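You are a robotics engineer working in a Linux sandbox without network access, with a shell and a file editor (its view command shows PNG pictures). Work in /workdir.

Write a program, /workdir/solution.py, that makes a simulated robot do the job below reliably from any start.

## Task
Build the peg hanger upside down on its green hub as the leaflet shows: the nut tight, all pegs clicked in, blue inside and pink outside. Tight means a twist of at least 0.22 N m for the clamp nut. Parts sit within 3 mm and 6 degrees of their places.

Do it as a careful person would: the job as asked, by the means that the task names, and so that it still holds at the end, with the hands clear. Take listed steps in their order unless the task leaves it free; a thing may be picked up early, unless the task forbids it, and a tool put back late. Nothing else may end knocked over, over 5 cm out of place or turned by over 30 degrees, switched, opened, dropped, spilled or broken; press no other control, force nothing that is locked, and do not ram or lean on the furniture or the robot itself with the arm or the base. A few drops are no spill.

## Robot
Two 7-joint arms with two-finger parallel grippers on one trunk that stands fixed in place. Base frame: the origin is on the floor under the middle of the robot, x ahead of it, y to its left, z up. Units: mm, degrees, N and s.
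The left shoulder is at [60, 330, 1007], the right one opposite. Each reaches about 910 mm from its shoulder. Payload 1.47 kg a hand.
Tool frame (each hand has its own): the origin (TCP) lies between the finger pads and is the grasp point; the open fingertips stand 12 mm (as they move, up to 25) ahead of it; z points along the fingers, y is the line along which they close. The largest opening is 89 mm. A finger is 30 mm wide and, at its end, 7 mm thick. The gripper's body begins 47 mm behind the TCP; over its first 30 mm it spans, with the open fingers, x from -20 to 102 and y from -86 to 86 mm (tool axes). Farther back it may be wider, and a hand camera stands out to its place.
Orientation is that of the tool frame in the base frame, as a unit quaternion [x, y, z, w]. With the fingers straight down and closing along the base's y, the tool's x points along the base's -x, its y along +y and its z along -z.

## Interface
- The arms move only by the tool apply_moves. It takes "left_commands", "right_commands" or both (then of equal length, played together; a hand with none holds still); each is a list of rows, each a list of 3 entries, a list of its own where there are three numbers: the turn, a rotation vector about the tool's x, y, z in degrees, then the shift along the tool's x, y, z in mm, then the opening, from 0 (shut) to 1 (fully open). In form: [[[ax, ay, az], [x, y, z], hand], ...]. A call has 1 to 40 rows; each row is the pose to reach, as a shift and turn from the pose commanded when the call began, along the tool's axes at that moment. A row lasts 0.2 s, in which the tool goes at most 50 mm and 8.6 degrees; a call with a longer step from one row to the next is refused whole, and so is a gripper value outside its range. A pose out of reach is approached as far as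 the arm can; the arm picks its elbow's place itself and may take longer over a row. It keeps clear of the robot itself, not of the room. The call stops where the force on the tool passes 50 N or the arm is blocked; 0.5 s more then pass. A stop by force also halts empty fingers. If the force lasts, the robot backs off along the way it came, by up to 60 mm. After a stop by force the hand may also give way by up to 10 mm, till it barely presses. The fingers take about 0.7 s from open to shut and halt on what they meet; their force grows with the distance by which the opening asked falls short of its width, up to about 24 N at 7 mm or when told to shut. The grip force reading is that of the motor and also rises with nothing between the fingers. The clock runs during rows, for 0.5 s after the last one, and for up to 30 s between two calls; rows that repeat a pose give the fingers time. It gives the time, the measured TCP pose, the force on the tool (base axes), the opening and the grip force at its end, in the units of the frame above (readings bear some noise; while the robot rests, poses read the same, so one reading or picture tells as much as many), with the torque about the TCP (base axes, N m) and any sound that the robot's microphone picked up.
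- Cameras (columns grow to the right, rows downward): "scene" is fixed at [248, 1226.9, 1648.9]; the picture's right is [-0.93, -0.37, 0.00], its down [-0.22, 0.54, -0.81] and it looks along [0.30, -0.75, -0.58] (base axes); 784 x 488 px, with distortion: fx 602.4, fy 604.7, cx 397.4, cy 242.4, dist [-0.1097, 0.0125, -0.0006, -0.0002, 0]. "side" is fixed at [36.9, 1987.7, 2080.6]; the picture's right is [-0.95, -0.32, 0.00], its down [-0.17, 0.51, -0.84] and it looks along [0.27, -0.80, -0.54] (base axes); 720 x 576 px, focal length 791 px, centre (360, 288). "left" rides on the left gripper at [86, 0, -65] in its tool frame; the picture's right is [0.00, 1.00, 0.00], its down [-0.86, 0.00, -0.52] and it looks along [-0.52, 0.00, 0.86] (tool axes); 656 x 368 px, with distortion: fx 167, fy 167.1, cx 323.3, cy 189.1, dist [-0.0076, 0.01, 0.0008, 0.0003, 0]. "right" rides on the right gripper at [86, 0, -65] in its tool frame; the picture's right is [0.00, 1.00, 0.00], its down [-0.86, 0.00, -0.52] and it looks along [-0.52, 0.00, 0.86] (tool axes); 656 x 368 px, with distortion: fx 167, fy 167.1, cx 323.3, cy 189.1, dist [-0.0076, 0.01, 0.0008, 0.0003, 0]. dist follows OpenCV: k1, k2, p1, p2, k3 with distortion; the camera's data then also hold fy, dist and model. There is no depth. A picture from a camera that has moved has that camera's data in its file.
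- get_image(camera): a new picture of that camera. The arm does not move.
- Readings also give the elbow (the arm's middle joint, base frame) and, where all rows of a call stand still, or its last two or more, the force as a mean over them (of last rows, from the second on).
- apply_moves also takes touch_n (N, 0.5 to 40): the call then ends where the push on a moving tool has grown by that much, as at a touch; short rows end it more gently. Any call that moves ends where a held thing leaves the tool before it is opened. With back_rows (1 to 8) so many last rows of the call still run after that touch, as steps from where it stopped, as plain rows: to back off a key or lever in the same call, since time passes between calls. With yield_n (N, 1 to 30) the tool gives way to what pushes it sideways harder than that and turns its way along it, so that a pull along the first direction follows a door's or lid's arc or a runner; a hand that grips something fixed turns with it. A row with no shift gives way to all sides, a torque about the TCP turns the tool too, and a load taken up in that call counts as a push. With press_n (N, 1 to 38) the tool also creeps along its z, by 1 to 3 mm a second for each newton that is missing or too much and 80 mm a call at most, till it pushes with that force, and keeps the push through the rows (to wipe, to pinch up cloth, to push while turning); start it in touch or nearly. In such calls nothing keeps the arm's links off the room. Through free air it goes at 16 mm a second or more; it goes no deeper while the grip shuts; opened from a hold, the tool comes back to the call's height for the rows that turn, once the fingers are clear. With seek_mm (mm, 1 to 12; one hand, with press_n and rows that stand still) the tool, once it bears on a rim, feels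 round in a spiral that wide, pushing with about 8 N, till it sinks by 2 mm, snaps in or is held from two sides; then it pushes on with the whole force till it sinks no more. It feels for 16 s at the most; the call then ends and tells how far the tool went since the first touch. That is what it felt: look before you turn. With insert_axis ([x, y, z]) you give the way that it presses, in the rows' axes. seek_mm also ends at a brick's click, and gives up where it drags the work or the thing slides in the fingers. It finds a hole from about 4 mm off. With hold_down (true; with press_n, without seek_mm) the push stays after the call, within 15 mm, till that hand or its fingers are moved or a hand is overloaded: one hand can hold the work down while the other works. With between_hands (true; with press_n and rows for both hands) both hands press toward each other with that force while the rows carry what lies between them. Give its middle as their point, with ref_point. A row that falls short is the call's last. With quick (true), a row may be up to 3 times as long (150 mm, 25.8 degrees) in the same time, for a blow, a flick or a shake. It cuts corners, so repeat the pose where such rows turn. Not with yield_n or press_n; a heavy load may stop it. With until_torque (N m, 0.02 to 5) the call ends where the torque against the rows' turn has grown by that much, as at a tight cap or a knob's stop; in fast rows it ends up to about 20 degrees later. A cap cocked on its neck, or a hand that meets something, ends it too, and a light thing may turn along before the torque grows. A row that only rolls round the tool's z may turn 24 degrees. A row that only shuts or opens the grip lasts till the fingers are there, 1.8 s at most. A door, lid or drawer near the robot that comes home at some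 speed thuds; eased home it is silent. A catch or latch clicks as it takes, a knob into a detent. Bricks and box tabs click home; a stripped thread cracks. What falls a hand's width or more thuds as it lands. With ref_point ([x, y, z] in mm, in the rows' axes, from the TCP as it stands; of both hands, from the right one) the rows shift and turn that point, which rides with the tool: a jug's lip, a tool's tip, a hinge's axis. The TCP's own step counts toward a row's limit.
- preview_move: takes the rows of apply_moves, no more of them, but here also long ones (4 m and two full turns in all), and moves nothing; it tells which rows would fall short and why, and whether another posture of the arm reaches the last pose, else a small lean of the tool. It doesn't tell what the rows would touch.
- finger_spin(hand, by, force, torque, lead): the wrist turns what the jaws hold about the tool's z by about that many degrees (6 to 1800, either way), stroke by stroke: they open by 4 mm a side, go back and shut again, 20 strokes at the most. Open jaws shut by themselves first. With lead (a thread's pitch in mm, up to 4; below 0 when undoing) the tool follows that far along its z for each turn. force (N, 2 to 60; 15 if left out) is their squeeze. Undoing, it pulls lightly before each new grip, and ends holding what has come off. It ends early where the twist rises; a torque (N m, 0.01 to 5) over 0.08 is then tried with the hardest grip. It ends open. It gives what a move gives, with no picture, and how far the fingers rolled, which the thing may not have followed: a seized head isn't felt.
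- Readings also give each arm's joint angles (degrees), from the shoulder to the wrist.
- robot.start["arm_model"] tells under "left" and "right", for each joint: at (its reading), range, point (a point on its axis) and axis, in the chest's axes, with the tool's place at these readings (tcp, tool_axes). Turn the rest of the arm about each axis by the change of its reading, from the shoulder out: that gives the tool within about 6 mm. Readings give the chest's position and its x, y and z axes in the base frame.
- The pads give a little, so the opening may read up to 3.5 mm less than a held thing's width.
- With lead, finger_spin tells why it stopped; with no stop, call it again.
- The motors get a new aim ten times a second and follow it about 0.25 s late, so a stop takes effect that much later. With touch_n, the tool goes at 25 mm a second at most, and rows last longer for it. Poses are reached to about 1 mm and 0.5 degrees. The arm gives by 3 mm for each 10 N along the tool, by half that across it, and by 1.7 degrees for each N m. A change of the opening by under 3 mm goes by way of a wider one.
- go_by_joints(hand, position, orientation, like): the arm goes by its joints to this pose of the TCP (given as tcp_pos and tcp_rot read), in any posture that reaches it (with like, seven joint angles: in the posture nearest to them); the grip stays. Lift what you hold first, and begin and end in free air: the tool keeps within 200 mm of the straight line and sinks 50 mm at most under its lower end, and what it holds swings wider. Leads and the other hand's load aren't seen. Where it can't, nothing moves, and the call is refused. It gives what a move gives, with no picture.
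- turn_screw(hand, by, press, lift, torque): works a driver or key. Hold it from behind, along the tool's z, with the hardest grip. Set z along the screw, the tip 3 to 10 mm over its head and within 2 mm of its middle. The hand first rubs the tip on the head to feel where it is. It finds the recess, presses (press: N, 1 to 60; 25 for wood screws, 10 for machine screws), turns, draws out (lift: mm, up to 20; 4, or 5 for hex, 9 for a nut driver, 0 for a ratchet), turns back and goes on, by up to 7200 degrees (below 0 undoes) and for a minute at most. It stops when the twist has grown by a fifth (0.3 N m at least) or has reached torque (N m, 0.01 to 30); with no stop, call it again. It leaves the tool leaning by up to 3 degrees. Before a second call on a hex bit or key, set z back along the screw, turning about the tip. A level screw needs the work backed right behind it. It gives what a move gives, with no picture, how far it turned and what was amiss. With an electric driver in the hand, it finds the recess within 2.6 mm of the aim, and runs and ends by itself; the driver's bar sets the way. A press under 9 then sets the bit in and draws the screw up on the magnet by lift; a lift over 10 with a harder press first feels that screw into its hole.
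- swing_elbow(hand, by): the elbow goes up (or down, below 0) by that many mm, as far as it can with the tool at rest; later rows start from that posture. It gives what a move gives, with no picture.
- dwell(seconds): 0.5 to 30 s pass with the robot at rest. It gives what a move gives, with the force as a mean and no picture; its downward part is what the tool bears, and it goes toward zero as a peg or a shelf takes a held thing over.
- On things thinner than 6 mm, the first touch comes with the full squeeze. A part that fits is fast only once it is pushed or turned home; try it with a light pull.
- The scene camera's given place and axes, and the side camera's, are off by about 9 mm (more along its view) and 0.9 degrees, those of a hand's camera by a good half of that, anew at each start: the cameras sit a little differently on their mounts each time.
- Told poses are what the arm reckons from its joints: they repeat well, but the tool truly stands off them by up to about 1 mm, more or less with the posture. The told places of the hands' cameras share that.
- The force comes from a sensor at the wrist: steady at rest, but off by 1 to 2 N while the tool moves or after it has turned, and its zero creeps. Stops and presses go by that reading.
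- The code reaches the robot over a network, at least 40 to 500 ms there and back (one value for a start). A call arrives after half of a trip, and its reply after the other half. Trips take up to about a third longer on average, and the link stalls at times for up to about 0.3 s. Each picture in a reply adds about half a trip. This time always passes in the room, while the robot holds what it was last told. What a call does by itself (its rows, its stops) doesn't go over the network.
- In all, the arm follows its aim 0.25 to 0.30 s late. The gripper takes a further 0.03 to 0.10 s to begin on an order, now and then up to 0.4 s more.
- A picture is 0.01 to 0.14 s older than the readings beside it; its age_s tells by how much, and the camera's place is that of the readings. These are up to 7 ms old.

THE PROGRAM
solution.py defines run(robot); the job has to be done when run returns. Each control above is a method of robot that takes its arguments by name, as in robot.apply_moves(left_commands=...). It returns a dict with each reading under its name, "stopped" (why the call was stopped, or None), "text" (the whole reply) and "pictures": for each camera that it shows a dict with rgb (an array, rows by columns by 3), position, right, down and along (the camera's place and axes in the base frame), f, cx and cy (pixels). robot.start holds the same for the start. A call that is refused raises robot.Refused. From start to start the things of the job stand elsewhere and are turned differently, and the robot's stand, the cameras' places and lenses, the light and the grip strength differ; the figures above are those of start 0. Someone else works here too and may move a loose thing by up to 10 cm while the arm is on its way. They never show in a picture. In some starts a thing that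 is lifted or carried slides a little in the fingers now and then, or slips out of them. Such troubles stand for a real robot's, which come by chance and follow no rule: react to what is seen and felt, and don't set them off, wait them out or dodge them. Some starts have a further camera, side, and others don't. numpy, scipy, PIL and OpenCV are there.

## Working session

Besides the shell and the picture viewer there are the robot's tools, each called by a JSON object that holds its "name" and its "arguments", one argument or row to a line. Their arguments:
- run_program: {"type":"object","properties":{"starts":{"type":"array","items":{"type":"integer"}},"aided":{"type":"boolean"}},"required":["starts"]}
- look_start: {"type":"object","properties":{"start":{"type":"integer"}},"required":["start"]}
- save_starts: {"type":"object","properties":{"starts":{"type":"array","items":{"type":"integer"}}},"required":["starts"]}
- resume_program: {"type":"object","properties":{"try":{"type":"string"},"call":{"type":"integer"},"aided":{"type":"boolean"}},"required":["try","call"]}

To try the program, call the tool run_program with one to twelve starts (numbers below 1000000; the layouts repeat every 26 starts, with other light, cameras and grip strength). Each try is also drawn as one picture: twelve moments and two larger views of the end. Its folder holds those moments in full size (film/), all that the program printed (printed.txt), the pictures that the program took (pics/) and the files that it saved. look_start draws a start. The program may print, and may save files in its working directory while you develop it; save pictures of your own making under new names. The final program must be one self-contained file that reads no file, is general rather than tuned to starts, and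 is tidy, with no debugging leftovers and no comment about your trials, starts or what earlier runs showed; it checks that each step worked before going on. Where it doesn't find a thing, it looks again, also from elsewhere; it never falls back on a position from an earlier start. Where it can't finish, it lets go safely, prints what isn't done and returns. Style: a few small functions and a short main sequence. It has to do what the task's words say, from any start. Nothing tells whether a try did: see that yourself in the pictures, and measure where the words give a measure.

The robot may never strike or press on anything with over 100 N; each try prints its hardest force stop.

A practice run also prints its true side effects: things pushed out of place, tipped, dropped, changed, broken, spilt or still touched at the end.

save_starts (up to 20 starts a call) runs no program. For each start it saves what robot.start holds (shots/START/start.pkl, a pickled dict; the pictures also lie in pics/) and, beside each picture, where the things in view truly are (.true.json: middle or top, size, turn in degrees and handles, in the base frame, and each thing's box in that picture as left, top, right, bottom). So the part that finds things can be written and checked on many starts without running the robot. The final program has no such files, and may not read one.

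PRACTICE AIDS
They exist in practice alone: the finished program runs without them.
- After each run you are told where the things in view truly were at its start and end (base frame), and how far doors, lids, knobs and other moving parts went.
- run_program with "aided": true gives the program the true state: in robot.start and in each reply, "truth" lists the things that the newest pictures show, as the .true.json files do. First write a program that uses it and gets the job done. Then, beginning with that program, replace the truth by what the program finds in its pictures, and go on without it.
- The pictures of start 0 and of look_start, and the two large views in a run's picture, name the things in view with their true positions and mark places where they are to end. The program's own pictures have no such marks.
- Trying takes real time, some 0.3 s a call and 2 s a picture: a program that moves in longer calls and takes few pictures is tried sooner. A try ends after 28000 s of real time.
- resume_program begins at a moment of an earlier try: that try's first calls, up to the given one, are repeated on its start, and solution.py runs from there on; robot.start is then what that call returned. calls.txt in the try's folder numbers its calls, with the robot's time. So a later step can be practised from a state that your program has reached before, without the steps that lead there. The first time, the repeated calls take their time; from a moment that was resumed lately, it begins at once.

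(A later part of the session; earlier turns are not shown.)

View /workdir/tmp/a.png

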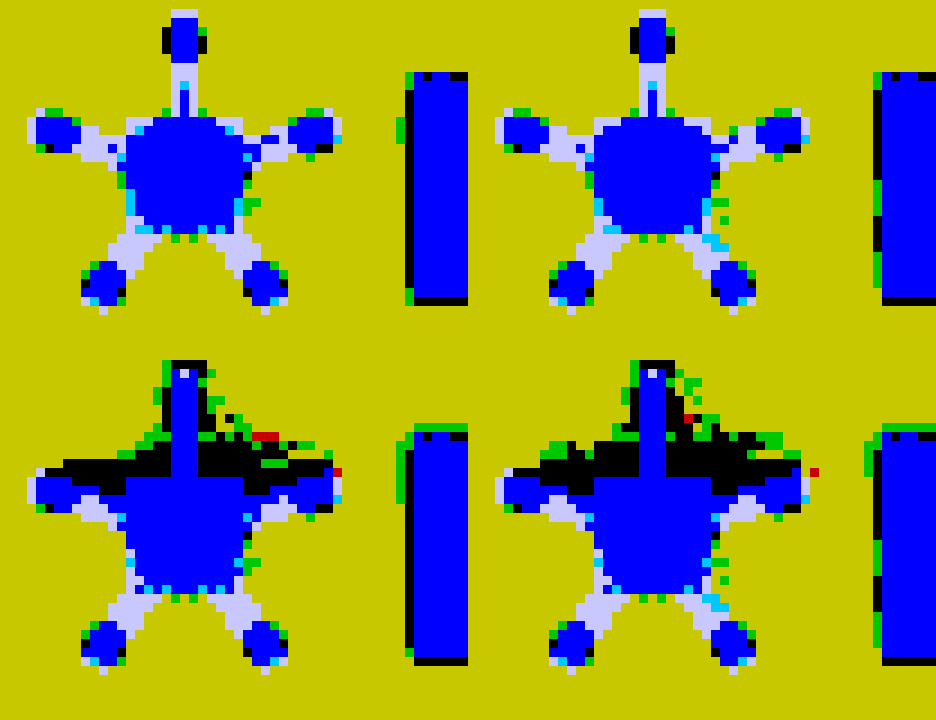

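```bash
cd /workdir && cat build.sh && wc -l src/* && cat src/a_head.py src/b_picture.py src/c_hand.py
```

```text
#!/bin/bash
# usage: build.sh parts... -> solution.py
cd /workdir; : > solution.py
for p in "$@"; do if [ -f "$p" ]; then cat "$p" >> solution.py; else cat src/${p}_*.py >> solution.py; fi; done
python -m py_compile solution.py
   89 src/a_head.py
  151 src/b_picture.py
  138 src/c_hand.py
  126 src/d_parts.py
   42 src/e2_stray.py
  141 src/e_see.py
  167 src/f_bench.py
  238 src/g_plan.py
  362 src/h_steps.py
 1454 total
"""Builds the peg hanger on its hub: five arms, the clamp nut, five blue and five pink pegs.

Poses are 4 x 4 matrices in the base frame (mm, degrees). Every place is measured with the hand
cameras; only the sizes of the kit's parts and of the gripper are given.
"""
import copy
import functools
import itertools
import re
from collections import namedtuple

import cv2
import numpy as np
from scipy import ndimage
from scipy.optimize import least_squares, linear_sum_assignment
from scipy.spatial import ConvexHull, KDTree
from scipy.spatial.transform import Rotation

X, Y, Z = np.eye(3)


# ---------------------------------------------------------------- poses

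def shift(x=0.0, y=0.0, z=0.0):
    pose = np.eye(4)
    pose[:3, 3] = x, y, z
    return pose


def turn(axis, degrees):
    """Rotation about a unit axis; an array of angles gives a stack of poses."""
    a = np.radians(degrees)[..., None, None]
    cross = np.zeros((4, 4))
    cross[:3, :3] = np.cross(np.eye(3), axis)
    return np.eye(4) + np.sin(a) * cross + (1 - np.cos(a)) * (cross @ cross)


def screw(numbers):
    """Pose from six numbers, a shift and a rotation vector; rows of them give a stack of poses."""
    pose = np.tile(np.eye(4), numbers.shape[:-1] + (1, 1))
    pose[..., :3, 3], pose[..., :3, :3] = numbers[..., :3], Rotation.from_rotvec(numbers[..., 3:6], degrees=True).as_matrix()
    return pose


def unscrew(pose):
    return np.r_[pose[:3, 3], Rotation.from_matrix(pose[:3, :3]).as_rotvec(degrees=True)]


def flat(x, y, z, yaw=0.0):
    return shift(x, y, z) @ turn(Z, yaw)


def about(frame, motion):
    """A motion that is given in a frame's own axes, in the axes of the base."""
    return frame @ motion @ inv(frame)


def inv(pose):
    return np.linalg.inv(pose)


def apply(pose, points):
    """Points moved by a pose, or by each of a stack of poses."""
    return np.asarray(points, float) @ pose[..., :3, :3].swapaxes(-1, -2) + (place(pose)[:, None] if pose.ndim > 2 else place(pose))


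def place(pose):
    return pose[..., :3, 3]


def bearing(vector):
    return np.degrees(np.arctan2(vector[..., 1], vector[..., 0]))


def apart(a, b):
    return np.linalg.norm(place(a)[..., :2] - place(b)[..., :2], axis=-1)


def sine(degrees):
    return abs(np.sin(np.radians(degrees)))


def grid(*axes):
    return np.stack(np.meshgrid(*axes, indexing="ij"), -1).astype(float)


def ring(degrees):
    a = np.radians(degrees)
    return np.stack([np.cos(a), np.sin(a), 0 * a], -1)


# ---------------------------------------------------------------- pictures

TABLE_BROWN = np.array([79, 61, 48.5])
CONTRAST = {"green": (-1, 1, 0), "wood": (0.8, 0.8, -1), "white": (0, 0, 1), "blue": (-1, 0, 1), "pink": (0.6, -1.2, 0.9)}


class Picture:
    """A white-balanced picture of a hand's camera; black stands for what it doesn't show."""

    def __init__(self, data, hand):
        axes = np.array([data["right"], data["down"], data["along"]], float).T
        self.told = shift(*data["position"])
        self.told[:3, :3] = Rotation.from_matrix(axes).as_matrix()
        self.hand, self.pose = hand, self.told @ screw(hand.mount)
        self.focal = np.array([data["f"], data.get("fy", data["f"])])
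        self.centre = np.array([data["cx"], data["cy"]])
        self.lens = np.array(data.get("dist", np.zeros(5)), float)
        self.rgb = (data["rgb"] * hand.balance).astype(np.float32)
        body = gripper(round(hand.width))
        self.fingers, self.brim = apply(hand.pose, body[body[:, 2] > -46]), apply(hand.pose, (30, 0, -47))

    def distance(self, points):
        return np.linalg.norm(points - place(self.pose), axis=-1)

    def project(self, points):
        local = (points - place(self.pose)) @ self.pose[:3, :3]
        depth = np.maximum(local[..., 2], 1e-3)
        x, y = np.clip(local[..., 0] / depth, -3, 3), np.clip(local[..., 1] / depth, -3, 3)
        k1, k2, p1, p2, k3 = self.lens
        r2 = np.minimum(x * x + y * y, 6)
        gain = 1 + r2 * (k1 + r2 * (k2 + r2 * k3))
        bent = [x * gain + 2 * p1 * x * y + p2 * (r2 + 2 * x * x),
                y * gain + 2 * p2 * x * y + p1 * (r2 + 2 * y * y)]
        return np.stack(bent, -1) * self.focal + self.centre

    def colours(self, pixels):
        rows = pixels.reshape(-1, pixels.shape[-2], 2).astype(np.float32)
        found = [cv2.remap(self.rgb, part, None, cv2.INTER_CUBIC) for part in np.array_split(rows, len(rows) // 30000 + 1)]
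        return np.maximum(np.concatenate(found), 0).reshape(pixels.shape[:-1] + (3,))

    def sample(self, points):
        return self.colours(self.project(points))

    def votes(self, colour):
        """For each pixel a vote, from -1 for the table to 1 for the colour, and its weight."""
        miss = share("table", self.rgb)
        hit = share(colour, self.rgb) * (1 - miss)
        return np.dstack([hit - miss, np.maximum(hit + miss, np.float32(0.3) * (self.rgb.max(-1) > 1))])

    def covered(self, points, radius=3.6):
        """Which pixels are covered by balls of a radius round the points."""
        mask, pixels = np.zeros(self.rgb.shape[:2], np.uint8), self.project(points).round().astype(int)
        seen = ((pixels >= 0) & (pixels < mask.shape[::-1])).all(1)
        stretch = 1 + (((pixels - self.centre) / self.focal) ** 2).sum(1)
        sizes = np.clip(radius * self.focal[0] * stretch / self.distance(points), 2, 2.5 * radius).round()
        for size in np.unique(sizes[seen]):
            dots = np.zeros_like(mask)
            dots[tuple(pixels[seen & (sizes == size)].T[::-1])] = 1
            mask |= cv2.dilate(dots, round_kernel(size))
        return mask > 0

    def blacked(self, mask):
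        other = copy.copy(self)
        other.rgb = self.rgb * ~mask[..., None]
        return other

    def without(self, points):
        """A copy that is black where the gripper or these points stand in the way."""
        mask = self.covered(np.r_[points, self.fingers])
        mask[int(self.project(self.brim)[1]):] = True
        return self.blacked(mask)


def round_kernel(radius):
    return cv2.getStructuringElement(cv2.MORPH_ELLIPSE, (2 * int(radius) + 1,) * 2)


def ramp(value, low, high):
    return np.clip((value - low) / (high - low), 0, 1)


def share(colour, rgb):
    """How well, from 0 to 1, each pixel fits a named colour."""
    red, green, blue = np.moveaxis(np.log(rgb + 6), -1, 0)
    u, v, light = green - red, blue - green, rgb.max(-1)
    if colour == "green":
        return ramp(u, 0.1, 0.25) * ramp(v, -0.08, -0.18) * ramp(light, 25, 40)
    if colour == "blue":
        return ramp(u + v, 0.08, 0.25) * ramp(v, 0, 0.08) * ramp(u, -0.04, 0.04) * ramp(light, 20, 35)
    if colour == "pink":
        return ramp(u, -0.25, -0.4) * ramp(v, -0.06, 0.06) * ramp(light, 30, 50)
    if colour == "wood":
        return ramp(u, -0.05, -0.15) * ramp(v, -0.22, -0.32) * ramp(rgb[..., 1], 66, 82)
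    if colour == "table":
        return ramp(u, -0.06, -0.12) * ramp(v, 0.04, -0.01) * ramp(rgb[..., 1], 140, 120)
    return ramp(rgb.min(-1), 60, 88) * ramp(np.hypot(u, v + 0.04), 0.22, 0.13)


def find_edges(picture, pose, piece, reach):
    """Looks within reach mm of a convex piece's outline for the places where its colour ends.

    Gives the outline's points in the piece's frame, the pixels of the edges, the outline's normals
    in the picture, and which of the points have an edge.
    """
    corners, colour, normal, is_hole = piece
    pixels = picture.project(apply(pose, corners))
    hull = cv2.convexHull(pixels.astype(np.float32), returnPoints=False)[:, 0]
    hull = np.r_[hull, hull[0]]
    sides = np.diff(pixels[hull], axis=0)
    run = np.r_[0, np.cumsum(np.linalg.norm(sides, axis=1) + 1e-6)]
    count = int(np.clip(run[-1] / 3, 16, 90))
    at = (np.arange(count) + 0.5) * run[-1] / count
    points = np.stack([np.interp(at, run, values) for values in corners[hull].T], 1)
    out = (sides / np.diff(run)[:, None])[np.searchsorted(run, at) - 1, ::-1] * [1, -1] * (-1 if is_hole else 1)
    pixels = picture.project(apply(pose, points))
    span = np.clip(reach * picture.focal[0] / picture.distance(apply(pose, points)), 1.2, 14)
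    steps = np.arange(-span.max() - 3, span.max() + 3, 0.25)
    rgb = picture.colours(pixels[:, None] + out[:, None] * steps[:, None])
    drop = -ndimage.gaussian_filter1d(rgb @ CONTRAST["white" if is_hole else colour], 3, order=1) * 4
    rows, best = np.arange(count), np.where(abs(steps) <= span[:, None], drop, -1e9).argmax(1)
    before, peak, after = (drop[rows, best + k] for k in (-1, 0, 1))
    offset = steps[best] + 0.125 * (before - after) / np.minimum(before - 2 * peak + after, -1e-6)
    inside, outside = rgb[rows, best - 9], rgb[rows, best + 9]
    good = (peak > 4) & (peak >= np.maximum(before, after)) & (share(colour, inside) > 0.4) & (outside.max(1) > 0.5)
    if colour != "white" and not is_hole:
        good &= (share(colour, outside) < 0.6) & (np.ptp(outside, axis=1) > 0.12 * outside.max(1))
    if normal is not None:
        good &= (place(picture.pose) - apply(pose, points)) @ pose[:3, :3] @ normal > 0.35 * picture.distance(apply(pose, points))
    return points, pixels + out * offset[:, None], out, good


def fit(model, spread, reaches):
    """Fits numbers, each expected within its spread of zero, to edges.

    model(numbers) yields (picture, pose, piece). Gives the numbers and, for each piece, the share
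    of its outline that lies on an edge in the end.
    """
    def misses(trial):
        return [((picture.project(apply(pose, points[good])) - pixels[good]) * out[good]).sum(1)
                for (picture, pose, _), (points, pixels, out, good) in zip(model(trial), found)]

    spread = np.array(spread, float)
    numbers = 0 * spread
    for reach in reaches:
        found = [find_edges(*outline, reach) for outline in model(numbers)]
        numbers = numbers + spread * least_squares(
            lambda step: np.concatenate(misses(numbers + spread * step) + [0.5 * (numbers / spread + step)]),
            0 * spread, loss="soft_l1" if reach > 2 else "cauchy", f_scale=0.4, max_nfev=25).x
    return numbers, np.array([(abs(miss) < 0.8).sum() / len(edges[0]) for miss, edges in zip(misses(numbers), found)])


# ---------------------------------------------------------------- hands

CAMERA = shift(86, 0, -65) @ turn(Y, -31)
FINGERTIP = 24


class Trouble(Exception):
    """A step didn't work."""


def pointing(yaw, tilt=0.0):
    """Fingers down with the camera on the side of yaw, then tilted so that they point that way."""
    return turn(Z, yaw) @ turn(X, 180) @ turn(Y, tilt)


class Hand:
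    """One arm with its gripper and its camera.

    grip is the tool's pose in the frame of the held part; sound tells whether a peg last snapped in or popped out.
    """

    def __init__(self, robot, name):
        self.robot, self.name, self.side = robot, name, 1 if name == "left" else -1
        model, chest = robot.start["arm_model"][name], np.array(robot.start["chest position"])
        self.zero, self.limits = np.array(model["at"]), np.array(model["range"])
        self.points = np.array(model["point"]) + chest
        self.axes = np.array(model["axis"]) / np.linalg.norm(model["axis"], axis=1, keepdims=True)
        self.zero_pose = shift(*(model["tcp"] + chest))
        self.zero_pose[:3, :3] = Rotation.from_matrix(np.transpose(model["tool_axes"])).as_matrix()
        self.shoulder = self.points[0]
        self.home = shift(*self.shoulder + [270, 190 * self.side, 50]) @ pointing(0)
        self.balance, self.mount, self.opening, self.sound = None, np.zeros(6), 89.0, None
        self.held = self.hold = self.grip = None
        self.read(robot.start)

    def read(self, reply):
        self.pose = shift(*reply[self.name + "_tcp_pos"])
        self.pose[:3, :3] = Rotation.from_quat(reply[self.name + "_tcp_rot"]).as_matrix()
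        self.width, self.joints = reply[self.name + "_grip_width"], np.array(reply[self.name + "_joint angles"])
        self.text = reply["text"]
        self.sound = [self.sound, *re.findall("snap|pop", self.text)][-1]
        if self.held:
            self.held.pose = self.pose @ inv(self.grip)
            if self.width < 4:
                self.held = None
                raise Trouble("a part slipped out of the fingers")
        return reply["stopped"]

    def forward(self, joints):
        """Tool poses for rows of joint angles, with each joint's point and axis."""
        frame, points, axes = np.tile(np.eye(4), (len(joints), 1, 1)), [], []
        for point, axis, angle in zip(self.points, self.axes, (joints - self.zero).T):
            points.append(frame[:, :3] @ np.r_[point, 1])
            axes.append(frame[:, :3, :3] @ axis)
            frame = frame @ (shift(*point) @ turn(axis, angle) @ shift(*-point))
        return frame @ self.zero_pose, np.stack(points, 1), np.stack(axes, 1)

    def solve(self, poses, like=None):
        """Joint angles for a stack of poses, with the elbow up or like given ones, and whether each is well within reach."""
        poses = np.reshape(poses, (-1, 4, 4))
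        joints = np.tile([0, 30, 0, 75, 0, 60, 0.0] if like is None else like, (len(poses), 1))
        if like is None:
            joints[:, 0] = np.sign(self.axes[0, 2]) * bearing(place(poses) - 200 * poses[:, :3, 2] - self.shoulder)
            roll = inv(self.forward(joints)[0]) @ poses
            joints[:, 6] = np.sign(self.axes[0, 2]) * bearing(roll[:, :2, 0] + roll[:, 1::-1, 1] * [1, -1])
        for _ in range(16):
            tools, points, axes = self.forward(joints)
            twist = Rotation.from_matrix(poses[:, :3, :3] @ tools[:, :3, :3].transpose(0, 2, 1)).as_rotvec()
            error = np.c_[(place(poses) - place(tools)) / 300, twist]
            slope = np.concatenate([np.cross(axes, place(tools)[:, None] - points) / 300, axes], 2)
            slope[:, 2] = 0
            step = slope @ np.linalg.solve(slope.transpose(0, 2, 1) @ slope + 1e-3 * np.eye(6), error[..., None])
            joints += np.degrees(step[..., 0]) / np.maximum(1, abs(step).max(1) / 0.45)
            joints[:, 3] = np.maximum(joints[:, 3], 33)
        if like is None:
            joints[:, 6] = (joints[:, 6] + 180) % 360 - 180
        inside = ((joints > self.limits[:, 0] + 6) & (joints < self.limits[:, 1] - 6)).all(1)
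        return joints, inside & (np.linalg.norm(error, axis=1) < 0.002)

    def reaches(self, poses, rise=0):
        """Which poses of a stack are within reach, also when lifted by rise."""
        poses = np.reshape(poses, (-1, 4, 4))
        good = np.linalg.norm(place(poses) - 250 * poses[:, :3, 2] - self.shoulder, axis=1) < 790
        for height in {0, rise}:
            if good.any():
                good[good] = self.solve(shift(z=height) @ poses[good])[1]
        return good

    def raised(self, pose, height):
        """The pose lifted to a height and drawn in toward the shoulder as far as the reach asks for."""
        inward = ring(bearing(self.shoulder - place(pose)))
        poses = np.array([shift(*inward[:2] * way, max(height - pose[2, 3], 0)) @ pose for way in range(0, 120, 4)])
        return poses[self.reaches(poses).argmax()]

    def swing(self, goal):
        """Goes by the joints, in legs so short that the robot has no other way to choose; tells whether it was stopped."""
        ends = np.linspace(self.joints, goal, 2 + int(abs(goal - self.joints).max() / 55))
        for joints, way in zip(ends[1:], np.linspace(ends[:-1], ends[1:], 9, axis=1)):
            poses = self.forward(way)[0]
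            try:
                stopped = self.read(self.robot.go_by_joints(hand=self.name, position=place(poses[-1]).tolist(), like=joints.tolist(),
                                                            orientation=Rotation.from_matrix(poses[-1, :3, :3]).as_quat().tolist()))
            except self.robot.Refused:
                stopped = self.move(*poses[1:])
            if stopped:
                return True

    def move(self, *poses, opening=None, step=30.0, rest=0, **options):
        """Goes through the poses in straight lines; tells why the call was stopped, if it was."""
        self.opening = self.opening if opening is None else opening
        rows, last = [], np.zeros(6)
        for pose in poses or [self.pose]:
            goal = unscrew(inv(self.pose) @ pose)
            count = 1 + int(max(np.linalg.norm(goal[:3] - last[:3]) / step, np.linalg.norm(goal[3:] - last[3:]) / 7))
            rows += [[row[3:].tolist(), row[:3].tolist(), self.opening / 89]
                     for row in np.linspace(last, goal, count + 1)[1:]]
            last = goal
        rows += rows[-1:] * rest
        return self.read(self.robot.apply_moves(**{self.name + "_commands": rows}, **options))

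    def press(self, force, rest=2, **options):
        """Pushes straight down, however the tool is tilted."""
        return self.move(rest=rest, press_n=force, insert_axis=(-self.pose[2, :3]).tolist(), **options)

    def body(self):
        """Points of the gripper and of what it holds, in the tool frame."""
        held = apply(inv(self.grip), SHAPES[self.held.kind]) if self.held else np.zeros((0, 3))
        return np.r_[gripper(round(self.width)), held]

    def picture(self):
        """A new picture; the first one, which shows mostly table, sets the white balance."""
        data = self.robot.get_image(camera=self.name)["pictures"][self.name]
        if self.balance is None:
            rgb = data["rgb"].reshape(-1, 3)
            self.balance = TABLE_BROWN / np.median(rgb[rgb[:, 0] > 1.3 * rgb[:, 2] + 3], 0)
        return Picture(data, self)
```

```bash
cd /workdir && cat src/d_parts.py src/e_see.py src/e2_stray.py
```

```text
# ---------------------------------------------------------------- shapes

def solid(*boxes, step=4.0):
    """Points that fill boxes, each given as x from, x to, y from, y to, z from, z to."""
    return np.concatenate([grid(*(np.linspace(low, high, 2 + int((high - low) / step))
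                                  for low, high in zip(box[::2], box[1::2]))).reshape(-1, 3) for box in boxes])


def disc(radius, low, high):
    points = solid((-radius, radius, -radius, radius, low, high))
    return points[np.hypot(points[:, 0], points[:, 1]) < radius + 1]


@functools.lru_cache(None)
def gripper(opening):
    """Points of the gripper, the camera and the wrist in the tool frame."""
    h = opening / 2
    link = solid((-8, 8, 0, 38, -8, 0), step=6)
    link[:, 2] -= link[:, 1] * (0.5 + opening / 150)
    half = np.r_[solid((-15, 15, h, h + 7, 14, 24), (-15, 15, h, h + 13, -15, 14), (-15, 15, h, h + 16, -47, -15), step=6),
                 link + [0, h + 15, -16],
                 solid((-25, 32, 0, 55, -80, -46), (-38, 38, 0, 55, -170, -80), (-58, -30, 0, 19, -125, -78),
                       (38, 110, 0, 18, -125, -88), (70, 110, 0, 18, -88, -62), (-52, 52, 0, 52, -290, -150), step=11)]
    return np.r_[half, half * [1, -1, 1]].astype(np.float32)


# An arm's origin is under its root hole, the nut's under its middle, a peg's at the tip of its stem.
SOCKETS = {"blue": 73, "pink": 131}
SHAPES = {"arm": solid((-10, 143, -9, 9, 0, 13)), "nut": np.r_[disc(36, 0, 4), disc(16, 4, 22)],
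          **dict.fromkeys(SOCKETS, solid((-2, 2, -2, 2, 0, 9), (-8, 8, -6, 6, 9, 45), (-6, 6, -6, 6, 45, 81)))}
COUNTS = {"arm": 5, "nut": 1, "blue": 5, "pink": 5}
NAMES = {"hub": "hub", "arm": "hanger arm", "nut": "clamp nut", "blue": "blue peg", "pink": "pink peg"}
ARM_TOP, BOSS_TOP, STEM, RACK_HEIGHT = 12, 14, 9, 16

# The hub's origin is the middle of its upper face, with x along a spoke of the jig.
PIN_RADIUS, JIG_HEIGHT = 27.5, 73.5
SPOKES = turn(Z, np.arange(5) * 72.0)
JIG = np.concatenate([disc(46, -6, 10), disc(5, 0, 24), disc(30, -JIG_HEIGHT, -6), solid((-60, 60, -60, 60, -17, -6))] + [
    apply(spoke, solid((0, 175, -14, 14, -17, -6), (75, 175, -6, 6, -6, 0), (143, 157, -7, 7, -JIG_HEIGHT, -17)))
    for spoke in SPOKES])
SHAPES["hub"] = disc(46, 0, 0)


def block(*box):
    return grid(box[:2], box[2:4], box[4:]).reshape(-1, 3)


def circles(radius, *heights, x=0.0):
    return np.concatenate([radius * ring(np.arange(0, 360, 6)) + [x, 0, z] for z in heights])


# Convex pieces, whose outlines show on an upright part (PIECES) or on one that lies in any way; flat ones have a normal.
Piece = namedtuple("Piece", "corners colour normal is_hole", defaults=(None, False))
PIECES = {"hub": [Piece(circles(46, -4.3, 0), "green")] + [Piece(apply(spoke, block(80, 175, -14, 14, -17, -6.3)), "wood") for spoke in SPOKES],
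          "arm": [Piece(block(-10, 143, -9, 9, ARM_TOP, ARM_TOP), "white", Z), Piece(circles(4.35, ARM_TOP), "white", Z, True)] +
                 [Piece(circles(3.2, BOSS_TOP, x=x), "white", Z, True) for x in SOCKETS.values()],
          "nut": [Piece(circles(36, 0, 4), "green"), Piece(circles(3.5, 22), "green", Z, True)],
          "socket": [Piece(circles(3.2, STEM), "white", Z, True)],
          **{colour: [Piece(np.r_[circles(6.7, STEM, 12), block(-8.5, 8.5, -6, 6, 23, 23), block(-3.5, 3.5, -6, 6, 80.3, 80.3)], colour)]
             for colour in SOCKETS}}
SOLIDS = {"arm": [Piece(block(-10, 143, -9, 9, 0, ARM_TOP), "white")] + [Piece(circles(8, ARM_TOP, BOSS_TOP, x=x), "white") for x in SOCKETS.values()],
          "nut": [Piece(circles(36, 0, 4), "green"), Piece(circles(16.7, 4, 22), "green")],
          **{colour: PIECES[colour] + [Piece(circles(2.8, 0, STEM), colour)] for colour in SOCKETS}}
ALL_PIECES = {kind: solids + PIECES[kind][1:] for kind, solids in SOLIDS.items()}
ALL_PIECES["arm"] += [Piece(circles(radius, 0, x=x), "white", -Z, True) for x, radius in ((0, 4.35), (73, 3.2), (131, 3.2))]
COLOURS = {kind: pieces[0].colour for kind, pieces in PIECES.items()}

# The frame in a part's middle, with x along its length or its axis.
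MIDDLES = {"arm": shift(66.5, 0, 6), "nut": shift(z=6) @ turn(Y, -90), **dict.fromkeys(SOCKETS, shift(z=41) @ turn(Y, -90))}


def rests(kind, *ways):
    """A part's poses at rest over the origin, from the height, pitch and roll of its middle."""
    return np.array([shift(z=height) @ turn(Y, pitch) @ turn(X, roll) @ inv(MIDDLES[kind]) for height, pitch, roll in ways])


# Upright comes first: for a peg, as it stands in the rack.
RESTS = {"arm": rests("arm", (6, 0, 0), (9, 0, 90), (9, 0, -90), (8, 0, 180)), "nut": rests("nut", (6, -90, 0), (16, 90, 0)),
         **{colour: rests(colour, (48, -90, 0), (7, 4, 0), (7, 4, 180), (7, 1, 90), (7, 1, -90)) for colour in SOCKETS}}


class Part:
    def __init__(self, kind, pose):
        self.kind, self.name, self.pose, self.mounted = kind, NAMES[kind], pose, False

    def points(self):
        return apply(self.pose, SHAPES[self.kind])

    def middle(self):
        return place(self.pose @ MIDDLES[self.kind])

    def rest(self):
        """Which way of resting is nearest to the part's pose."""
        return np.argmax(RESTS[self.kind][:, 2, :3] @ self.pose[2, :3])

    def off(self, pose):
        """How far the part's axis is from where it would be at a pose."""
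        ends = apply(MIDDLES[self.kind], [60 * X, -60 * X])
        return np.linalg.norm(apply(pose, ends) - apply(self.pose, ends), axis=1).max()


class Heights:
    """A map of how high things stand over the table and how far down they reach, with a margin round them."""

    def __init__(self, points, table):
        self.table, self.tops, self.bottoms = table, np.full((700, 900), table, np.float32), np.full((700, 900), 1e4, np.float32)
        np.maximum.at(self.tops, self.cells(points), points[:, 2])
        np.minimum.at(self.bottoms, self.cells(points), points[:, 2])
        self.tops, self.bottoms = cv2.dilate(self.tops, round_kernel(2)), cv2.erode(self.bottoms, round_kernel(2))

    def cells(self, points):
        return (np.clip(points[..., 0] / 2 + 0.5, 0, 699).astype(int),
                np.clip(points[..., 1] / 2 + 450.5, 0, 899).astype(int))

    def over(self, points):
        return points[..., 2] - self.tops[self.cells(points)]

    def room(self, poses, points):
        """The least height of the points over the map, at any of the poses."""
        return self.over(apply(np.reshape(poses, (-1, 4, 4)), points)).min()

    def hits(self, points):
        """Which points are neither over nor under the things."""
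        return (self.over(points) < 1.5) & (np.maximum(points[..., 2] + 4 - self.bottoms[self.cells(points)], self.table + 1 - points[..., 2]) > 0)


# ---------------------------------------------------------------- finding things

def plane(middle, half, z, cell=2.0):
    """A level grid of points round a middle, half mm to each side."""
    half = np.broadcast_to(half, 2)
    return grid(*(np.arange(m - h, m + h, cell) for m, h in zip(middle, half)), [z])[:, :, 0]


def from_above(pictures, points, colour):
    """At each point, from -1 where the pictures show the table there to 1 where they show the colour."""
    total, weights = 0, 1e-12
    for picture in pictures:
        rgb = picture.sample(points)
        miss = share("table", rgb)
        hit, weight = share(colour, rgb) * (1 - miss), picture.distance(points) ** -2
        total, weights = total + weight * (hit - miss), weights + weight * np.maximum(hit + miss, 0.3 * (rgb.max(-1) > 1))
    return (total / weights).astype(np.float32)


def peaks(scores, least, spacing):
    """The cells of a map's local maxima, the best first."""
    scores = ndimage.gaussian_filter(scores.astype(float), 0.7)
    cells, found = np.argwhere((scores == ndimage.maximum_filter(scores, spacing)) & (scores > least)), []
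    for cell in sorted(map(tuple, cells), key=lambda cell: -scores[cell]):
        if all(abs(np.subtract(cell, other)).max() > spacing / 2 for other in found):
            found.append(cell)
    return found


def match(image, inside, around):
    return cv2.filter2D(image, -1, inside / inside.sum() - around / around.sum(), borderType=cv2.BORDER_CONSTANT)


def find_hub(pictures):
    """The hub roughly: a green disc in a wooden surround at the same place in all pictures."""
    radius, best = np.linalg.norm(plane((0, 0), 66, 0, 4), axis=-1), (0, None)
    for z in range(600, 950, 10):
        points = plane((600, 0), (350, 500), z, 4)
        rgb = np.array([picture.sample(points) for picture in pictures])
        image = (share("green", rgb) - share("wood", rgb)).mean(0).astype(np.float32)
        scores = match(image, radius < 44, (radius > 48) & (radius < 60))
        best = max(best, (scores.max(), tuple(points.reshape(-1, 3)[scores.argmax()])))
    if best[0] < 0.7:
        return None
    hubs = flat(*best[1]) @ turn(Z, np.arange(-36, 36.0))
    rails = np.concatenate([apply(spoke, solid((85, 165, -10, 10, -4, -4))) for spoke in SPOKES])
    return max(hubs, key=lambda hub: sum(share("wood", p.sample(apply(hub, rails))).sum() for p in pictures))


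def calibrate(hand, pictures, hub):
    """Finds the hub and the camera's error on its mount together, from views of the hub all round."""
    def model(numbers):
        for picture in pictures:
            picture.pose = picture.told @ screw(numbers[:6])
            yield from ((picture, hub @ flat(*numbers[6:]), piece) for piece in PIECES["hub"])

    numbers, met = fit(model, [6, 6, 6, 0.6, 0.6, 0.6, 10, 10, 10, 3], (12, 6, 3, 1.5))
    hand.mount = numbers[:6]
    return hub @ flat(*numbers[6:]), met.mean()


def find_tall(pictures, hub):
    """Points on top of big pale things beyond the hub, such as the leaflet, which leans back from its foot."""
    pictures = [picture.without(apply(hub, JIG)) for picture in pictures]
    points = plane(place(hub)[:2] + [350, 0], (250, 800), hub[2, 3] - JIG_HEIGHT, 4)
    image = from_above(pictures, points, "white")
    nearest_seen = ndimage.distance_transform_edt(image == 0, return_distances=False, return_indices=True)
    pale = ndimage.binary_opening(image[tuple(nearest_seen)] > 0.1, np.ones((7, 7)))
    pale = np.maximum.accumulate(ndimage.binary_propagation(ndimage.binary_erosion(pale, np.ones((13, 13))), mask=pale))
    points[..., 2] += np.minimum(4 + 2.2 * 4 * pale.cumsum(0), 280)
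    return points[pale]


def measure(pictures, pose, pieces, spread, frame=None):
    """Fits a thing's pose to its pieces' outlines, and tells what share of each was met in each picture.

    spread holds how far off the pose may be along and about the axes of its own frame, or of the given one.
    """
    free, frame = np.flatnonzero(spread), pose if frame is None else frame
    moved = lambda numbers: about(frame, screw(numbers @ np.eye(6)[free])) @ pose
    numbers, met = fit(lambda numbers: ((picture, moved(numbers), piece) for picture in pictures for piece in pieces),
                       np.array(spread)[free], (5, 2.5, 1.2))
    return moved(numbers), met.reshape(len(pictures), -1)


def best_fit(pictures, poses, pieces, spread, frame=None):
    """Measures from each of several first guesses in the nearest pictures; gives the best, and how well each piece was met."""
    near = sorted(pictures, key=lambda picture: picture.distance(place(poses[0])))[:4]
    fits = [measure(near, pose, pieces, spread, frame) for pose in poses]
    return max(((pose, met.max(0)) for pose, met in fits), key=lambda result: result[1].sum())


def is_there(part, met):
    """Whether enough of a part's outline was met, and of an upright arm one of the holes."""
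    return met[0] > 0.22 and (part.kind != "arm" or part.rest() or met[1:].max() > 0.3)


def find_arms(pictures, points):
    image, offsets = from_above(pictures, points + ARM_TOP * Z, "white"), plane((1, 1), 91, 0)
    yaws, scores, found = np.arange(0, 180, 4), [], []
    for yaw in yaws:
        along, across, _ = np.moveaxis(abs(offsets @ turn(Z, yaw)[:3, :3]), -1, 0)
        scores.append(match(image, (along < 76) & (across < 8), (along < 88) & (across < 24) & ((along > 79) | (across > 16))))
    for cell in peaks(np.max(scores, 0), 1.15, 13):
        middle = flat(*points[cell], yaws[np.argmax([score[cell] for score in scores])])
        if all(abs(apply(inv(arm), place(middle))[1]) > 12 or apart(arm @ shift(66.5), middle) > 110 for arm in found):
            pose, met = best_fit(pictures, middle @ turn(Z, [0, 180]) @ shift(-66.5), PIECES["arm"], (5, 3, 0, 0, 0, 3))
            if min(met[0], met[1:].max()) > 0.3:
                found.append(pose)
    return found


def find_nuts(pictures, points):
    radius = np.linalg.norm(plane((1, 1), 57, 0), axis=-1)
    scores = match(from_above(pictures, points + 4 * Z, "green"), radius < 35, (radius > 40) & (radius < 52))
    fits = [best_fit(pictures, [shift(*points[cell])], PIECES["nut"], (5, 5, 0, 0, 0, 0)) for cell in peaks(scores, 1.2, 35)]
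    return [pose for pose, met in fits if met[0] > 0.3]


def find_pegs(pictures, points, colour):
    """Pegs that stand in the rack: their colour fills the same upright line in all pictures."""
    points = points[::2, ::2] + [0, 0, RACK_HEIGHT - STEM]
    scores = np.mean([from_above(pictures, points + z * Z, colour) for z in (25, 42, 58, 75)], 0)
    fits = [best_fit(pictures, shift(*points[cell]) @ turn(Z, [0, 60, 120]), PIECES[colour], (3, 3, 0, 0, 0, 20))
            for cell in peaks(scores, 0.6, 9)]
    return [pose for pose, met in fits if met[0] > 0.4]


def find_upright(pictures, points, kind):
    """The parts of a kind that rest upright: a fit that lets them lean or rise doesn't move them."""
    poses = find_pegs(pictures, points, kind) if kind in SOCKETS else (find_arms if kind == "arm" else find_nuts)(pictures, points)
    return [part for part in (Part(kind, pose) for pose in poses)
            if part.off(best_fit(pictures, [part.pose], PIECES[kind], (2, 2, 2, 3, 3, 3), part.pose @ MIDDLES[kind])[0]) < 4]


def find_table(pictures, points):
    """The lines that bound the table's top."""
    bare = ndimage.binary_opening(from_above(pictures, points, "white") < -0.6, iterations=12)
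    return ConvexHull(cv2.boxPoints(cv2.minAreaRect(points[bare][:, :2].astype(np.float32)))).equations


def carve(pictures, points, colour):
    """At each point, from -1 where the pictures look through it at the table to 1 where all of them show the colour."""
    total = np.float32([0, 0.5])
    for picture in pictures:
        total = total + cv2.remap(picture.votes(colour), picture.project(points).astype(np.float32).reshape(len(points), -1, 2), None, cv2.INTER_LINEAR)
    return (total[..., 0] / total[..., 1]).reshape(points.shape[:-1])


def search(filled, points, kind):
    """The part that best fills a carved grid, low down and with nothing round it, by rounds of random trials; and its score."""
    random, shape, low, cell = np.random.default_rng(0), apply(inv(MIDDLES[kind]), SHAPES[kind]), points[0, 0, 0], np.ptp(points[:2, 0, 0, 0])
    around = solid(np.c_[shape.min(0) - 9, shape.max(0) + 9].ravel())
    samples = random.choice(shape, 90), random.choice(around[abs(KDTree(shape).query(around)[0] - 8) < 2], 60)
    weights = np.maximum(filled.ravel(), 0.01).astype(float) ** 8
    middles = screw(np.c_[random.choice(points.reshape(-1, 3), 8000, p=weights / weights.sum()), random.normal(0, 180, (8000, 3))])
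    for size in (12, 9, 7, 5, 4, 3, 2, 1.5, 1, 0.7):
        middles[:, 2, 3] += np.maximum(low[2] - apply(middles, samples[0])[..., 2].min(1), 0)
        cover, spill = (ndimage.map_coordinates(filled, (apply(middles, sample) - low).T / cell, order=1).mean(0) for sample in samples)
        scores = cover - 0.5 * np.maximum(spill, 0) - (middles[:, 2, 3] - low[2]) / 1000
        best = middles[np.argsort(-scores)[:int(12 * size)]]
        middles = np.r_[best, random.choice(best, 2500) @ screw(random.normal(0, size, (2500, 6)) * [1, 0.4, 0.4, 3, 1, 1])]
    return Part(kind, best[0] @ inv(MIDDLES[kind])), scores.max()


def measure_stray(pictures, part, table):
    """Fits a part that may lie in any way from each way round, and lays it level if it nearly is; tells whether it is there."""
    def attempt(end, roll):
        middle = flat(*part.middle(), bearing(end * along)) @ turn(Y, -np.degrees(np.arcsin(end * along[2]))) @ turn(X, roll)
        may_roll = 15 * (part.kind == "arm" or abs(along[2]) > 0.7)
        return measure(pictures, middle @ inv(MIDDLES[part.kind]), ALL_PIECES[part.kind], (6, 3, 3, may_roll, 3, 3), middle)

    along = (part.pose @ MIDDLES[part.kind])[:3, 0]
    fits = [attempt(end, roll) for end in (1, -1) for roll in (range(0, 360, 45) if part.kind == "arm" else (0, 90))]
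    part.pose, met = max(fits, key=lambda result: result[1].mean(0).sum() + 0.1 * result[0][2, 2])
    part.fits = sorted(-f[1].mean(0).sum() for f in fits); part.free = part.pose; part.met = met
    rest = RESTS[part.kind][part.rest()]
    frame = part.pose @ inv(rest)
    level = flat(*place(frame)[:2], table, bearing(frame[:3, 0])) @ rest
    part.pose = level if part.off(level) < 5 else part.pose
    return met[:, 0].max() > 0.3
```

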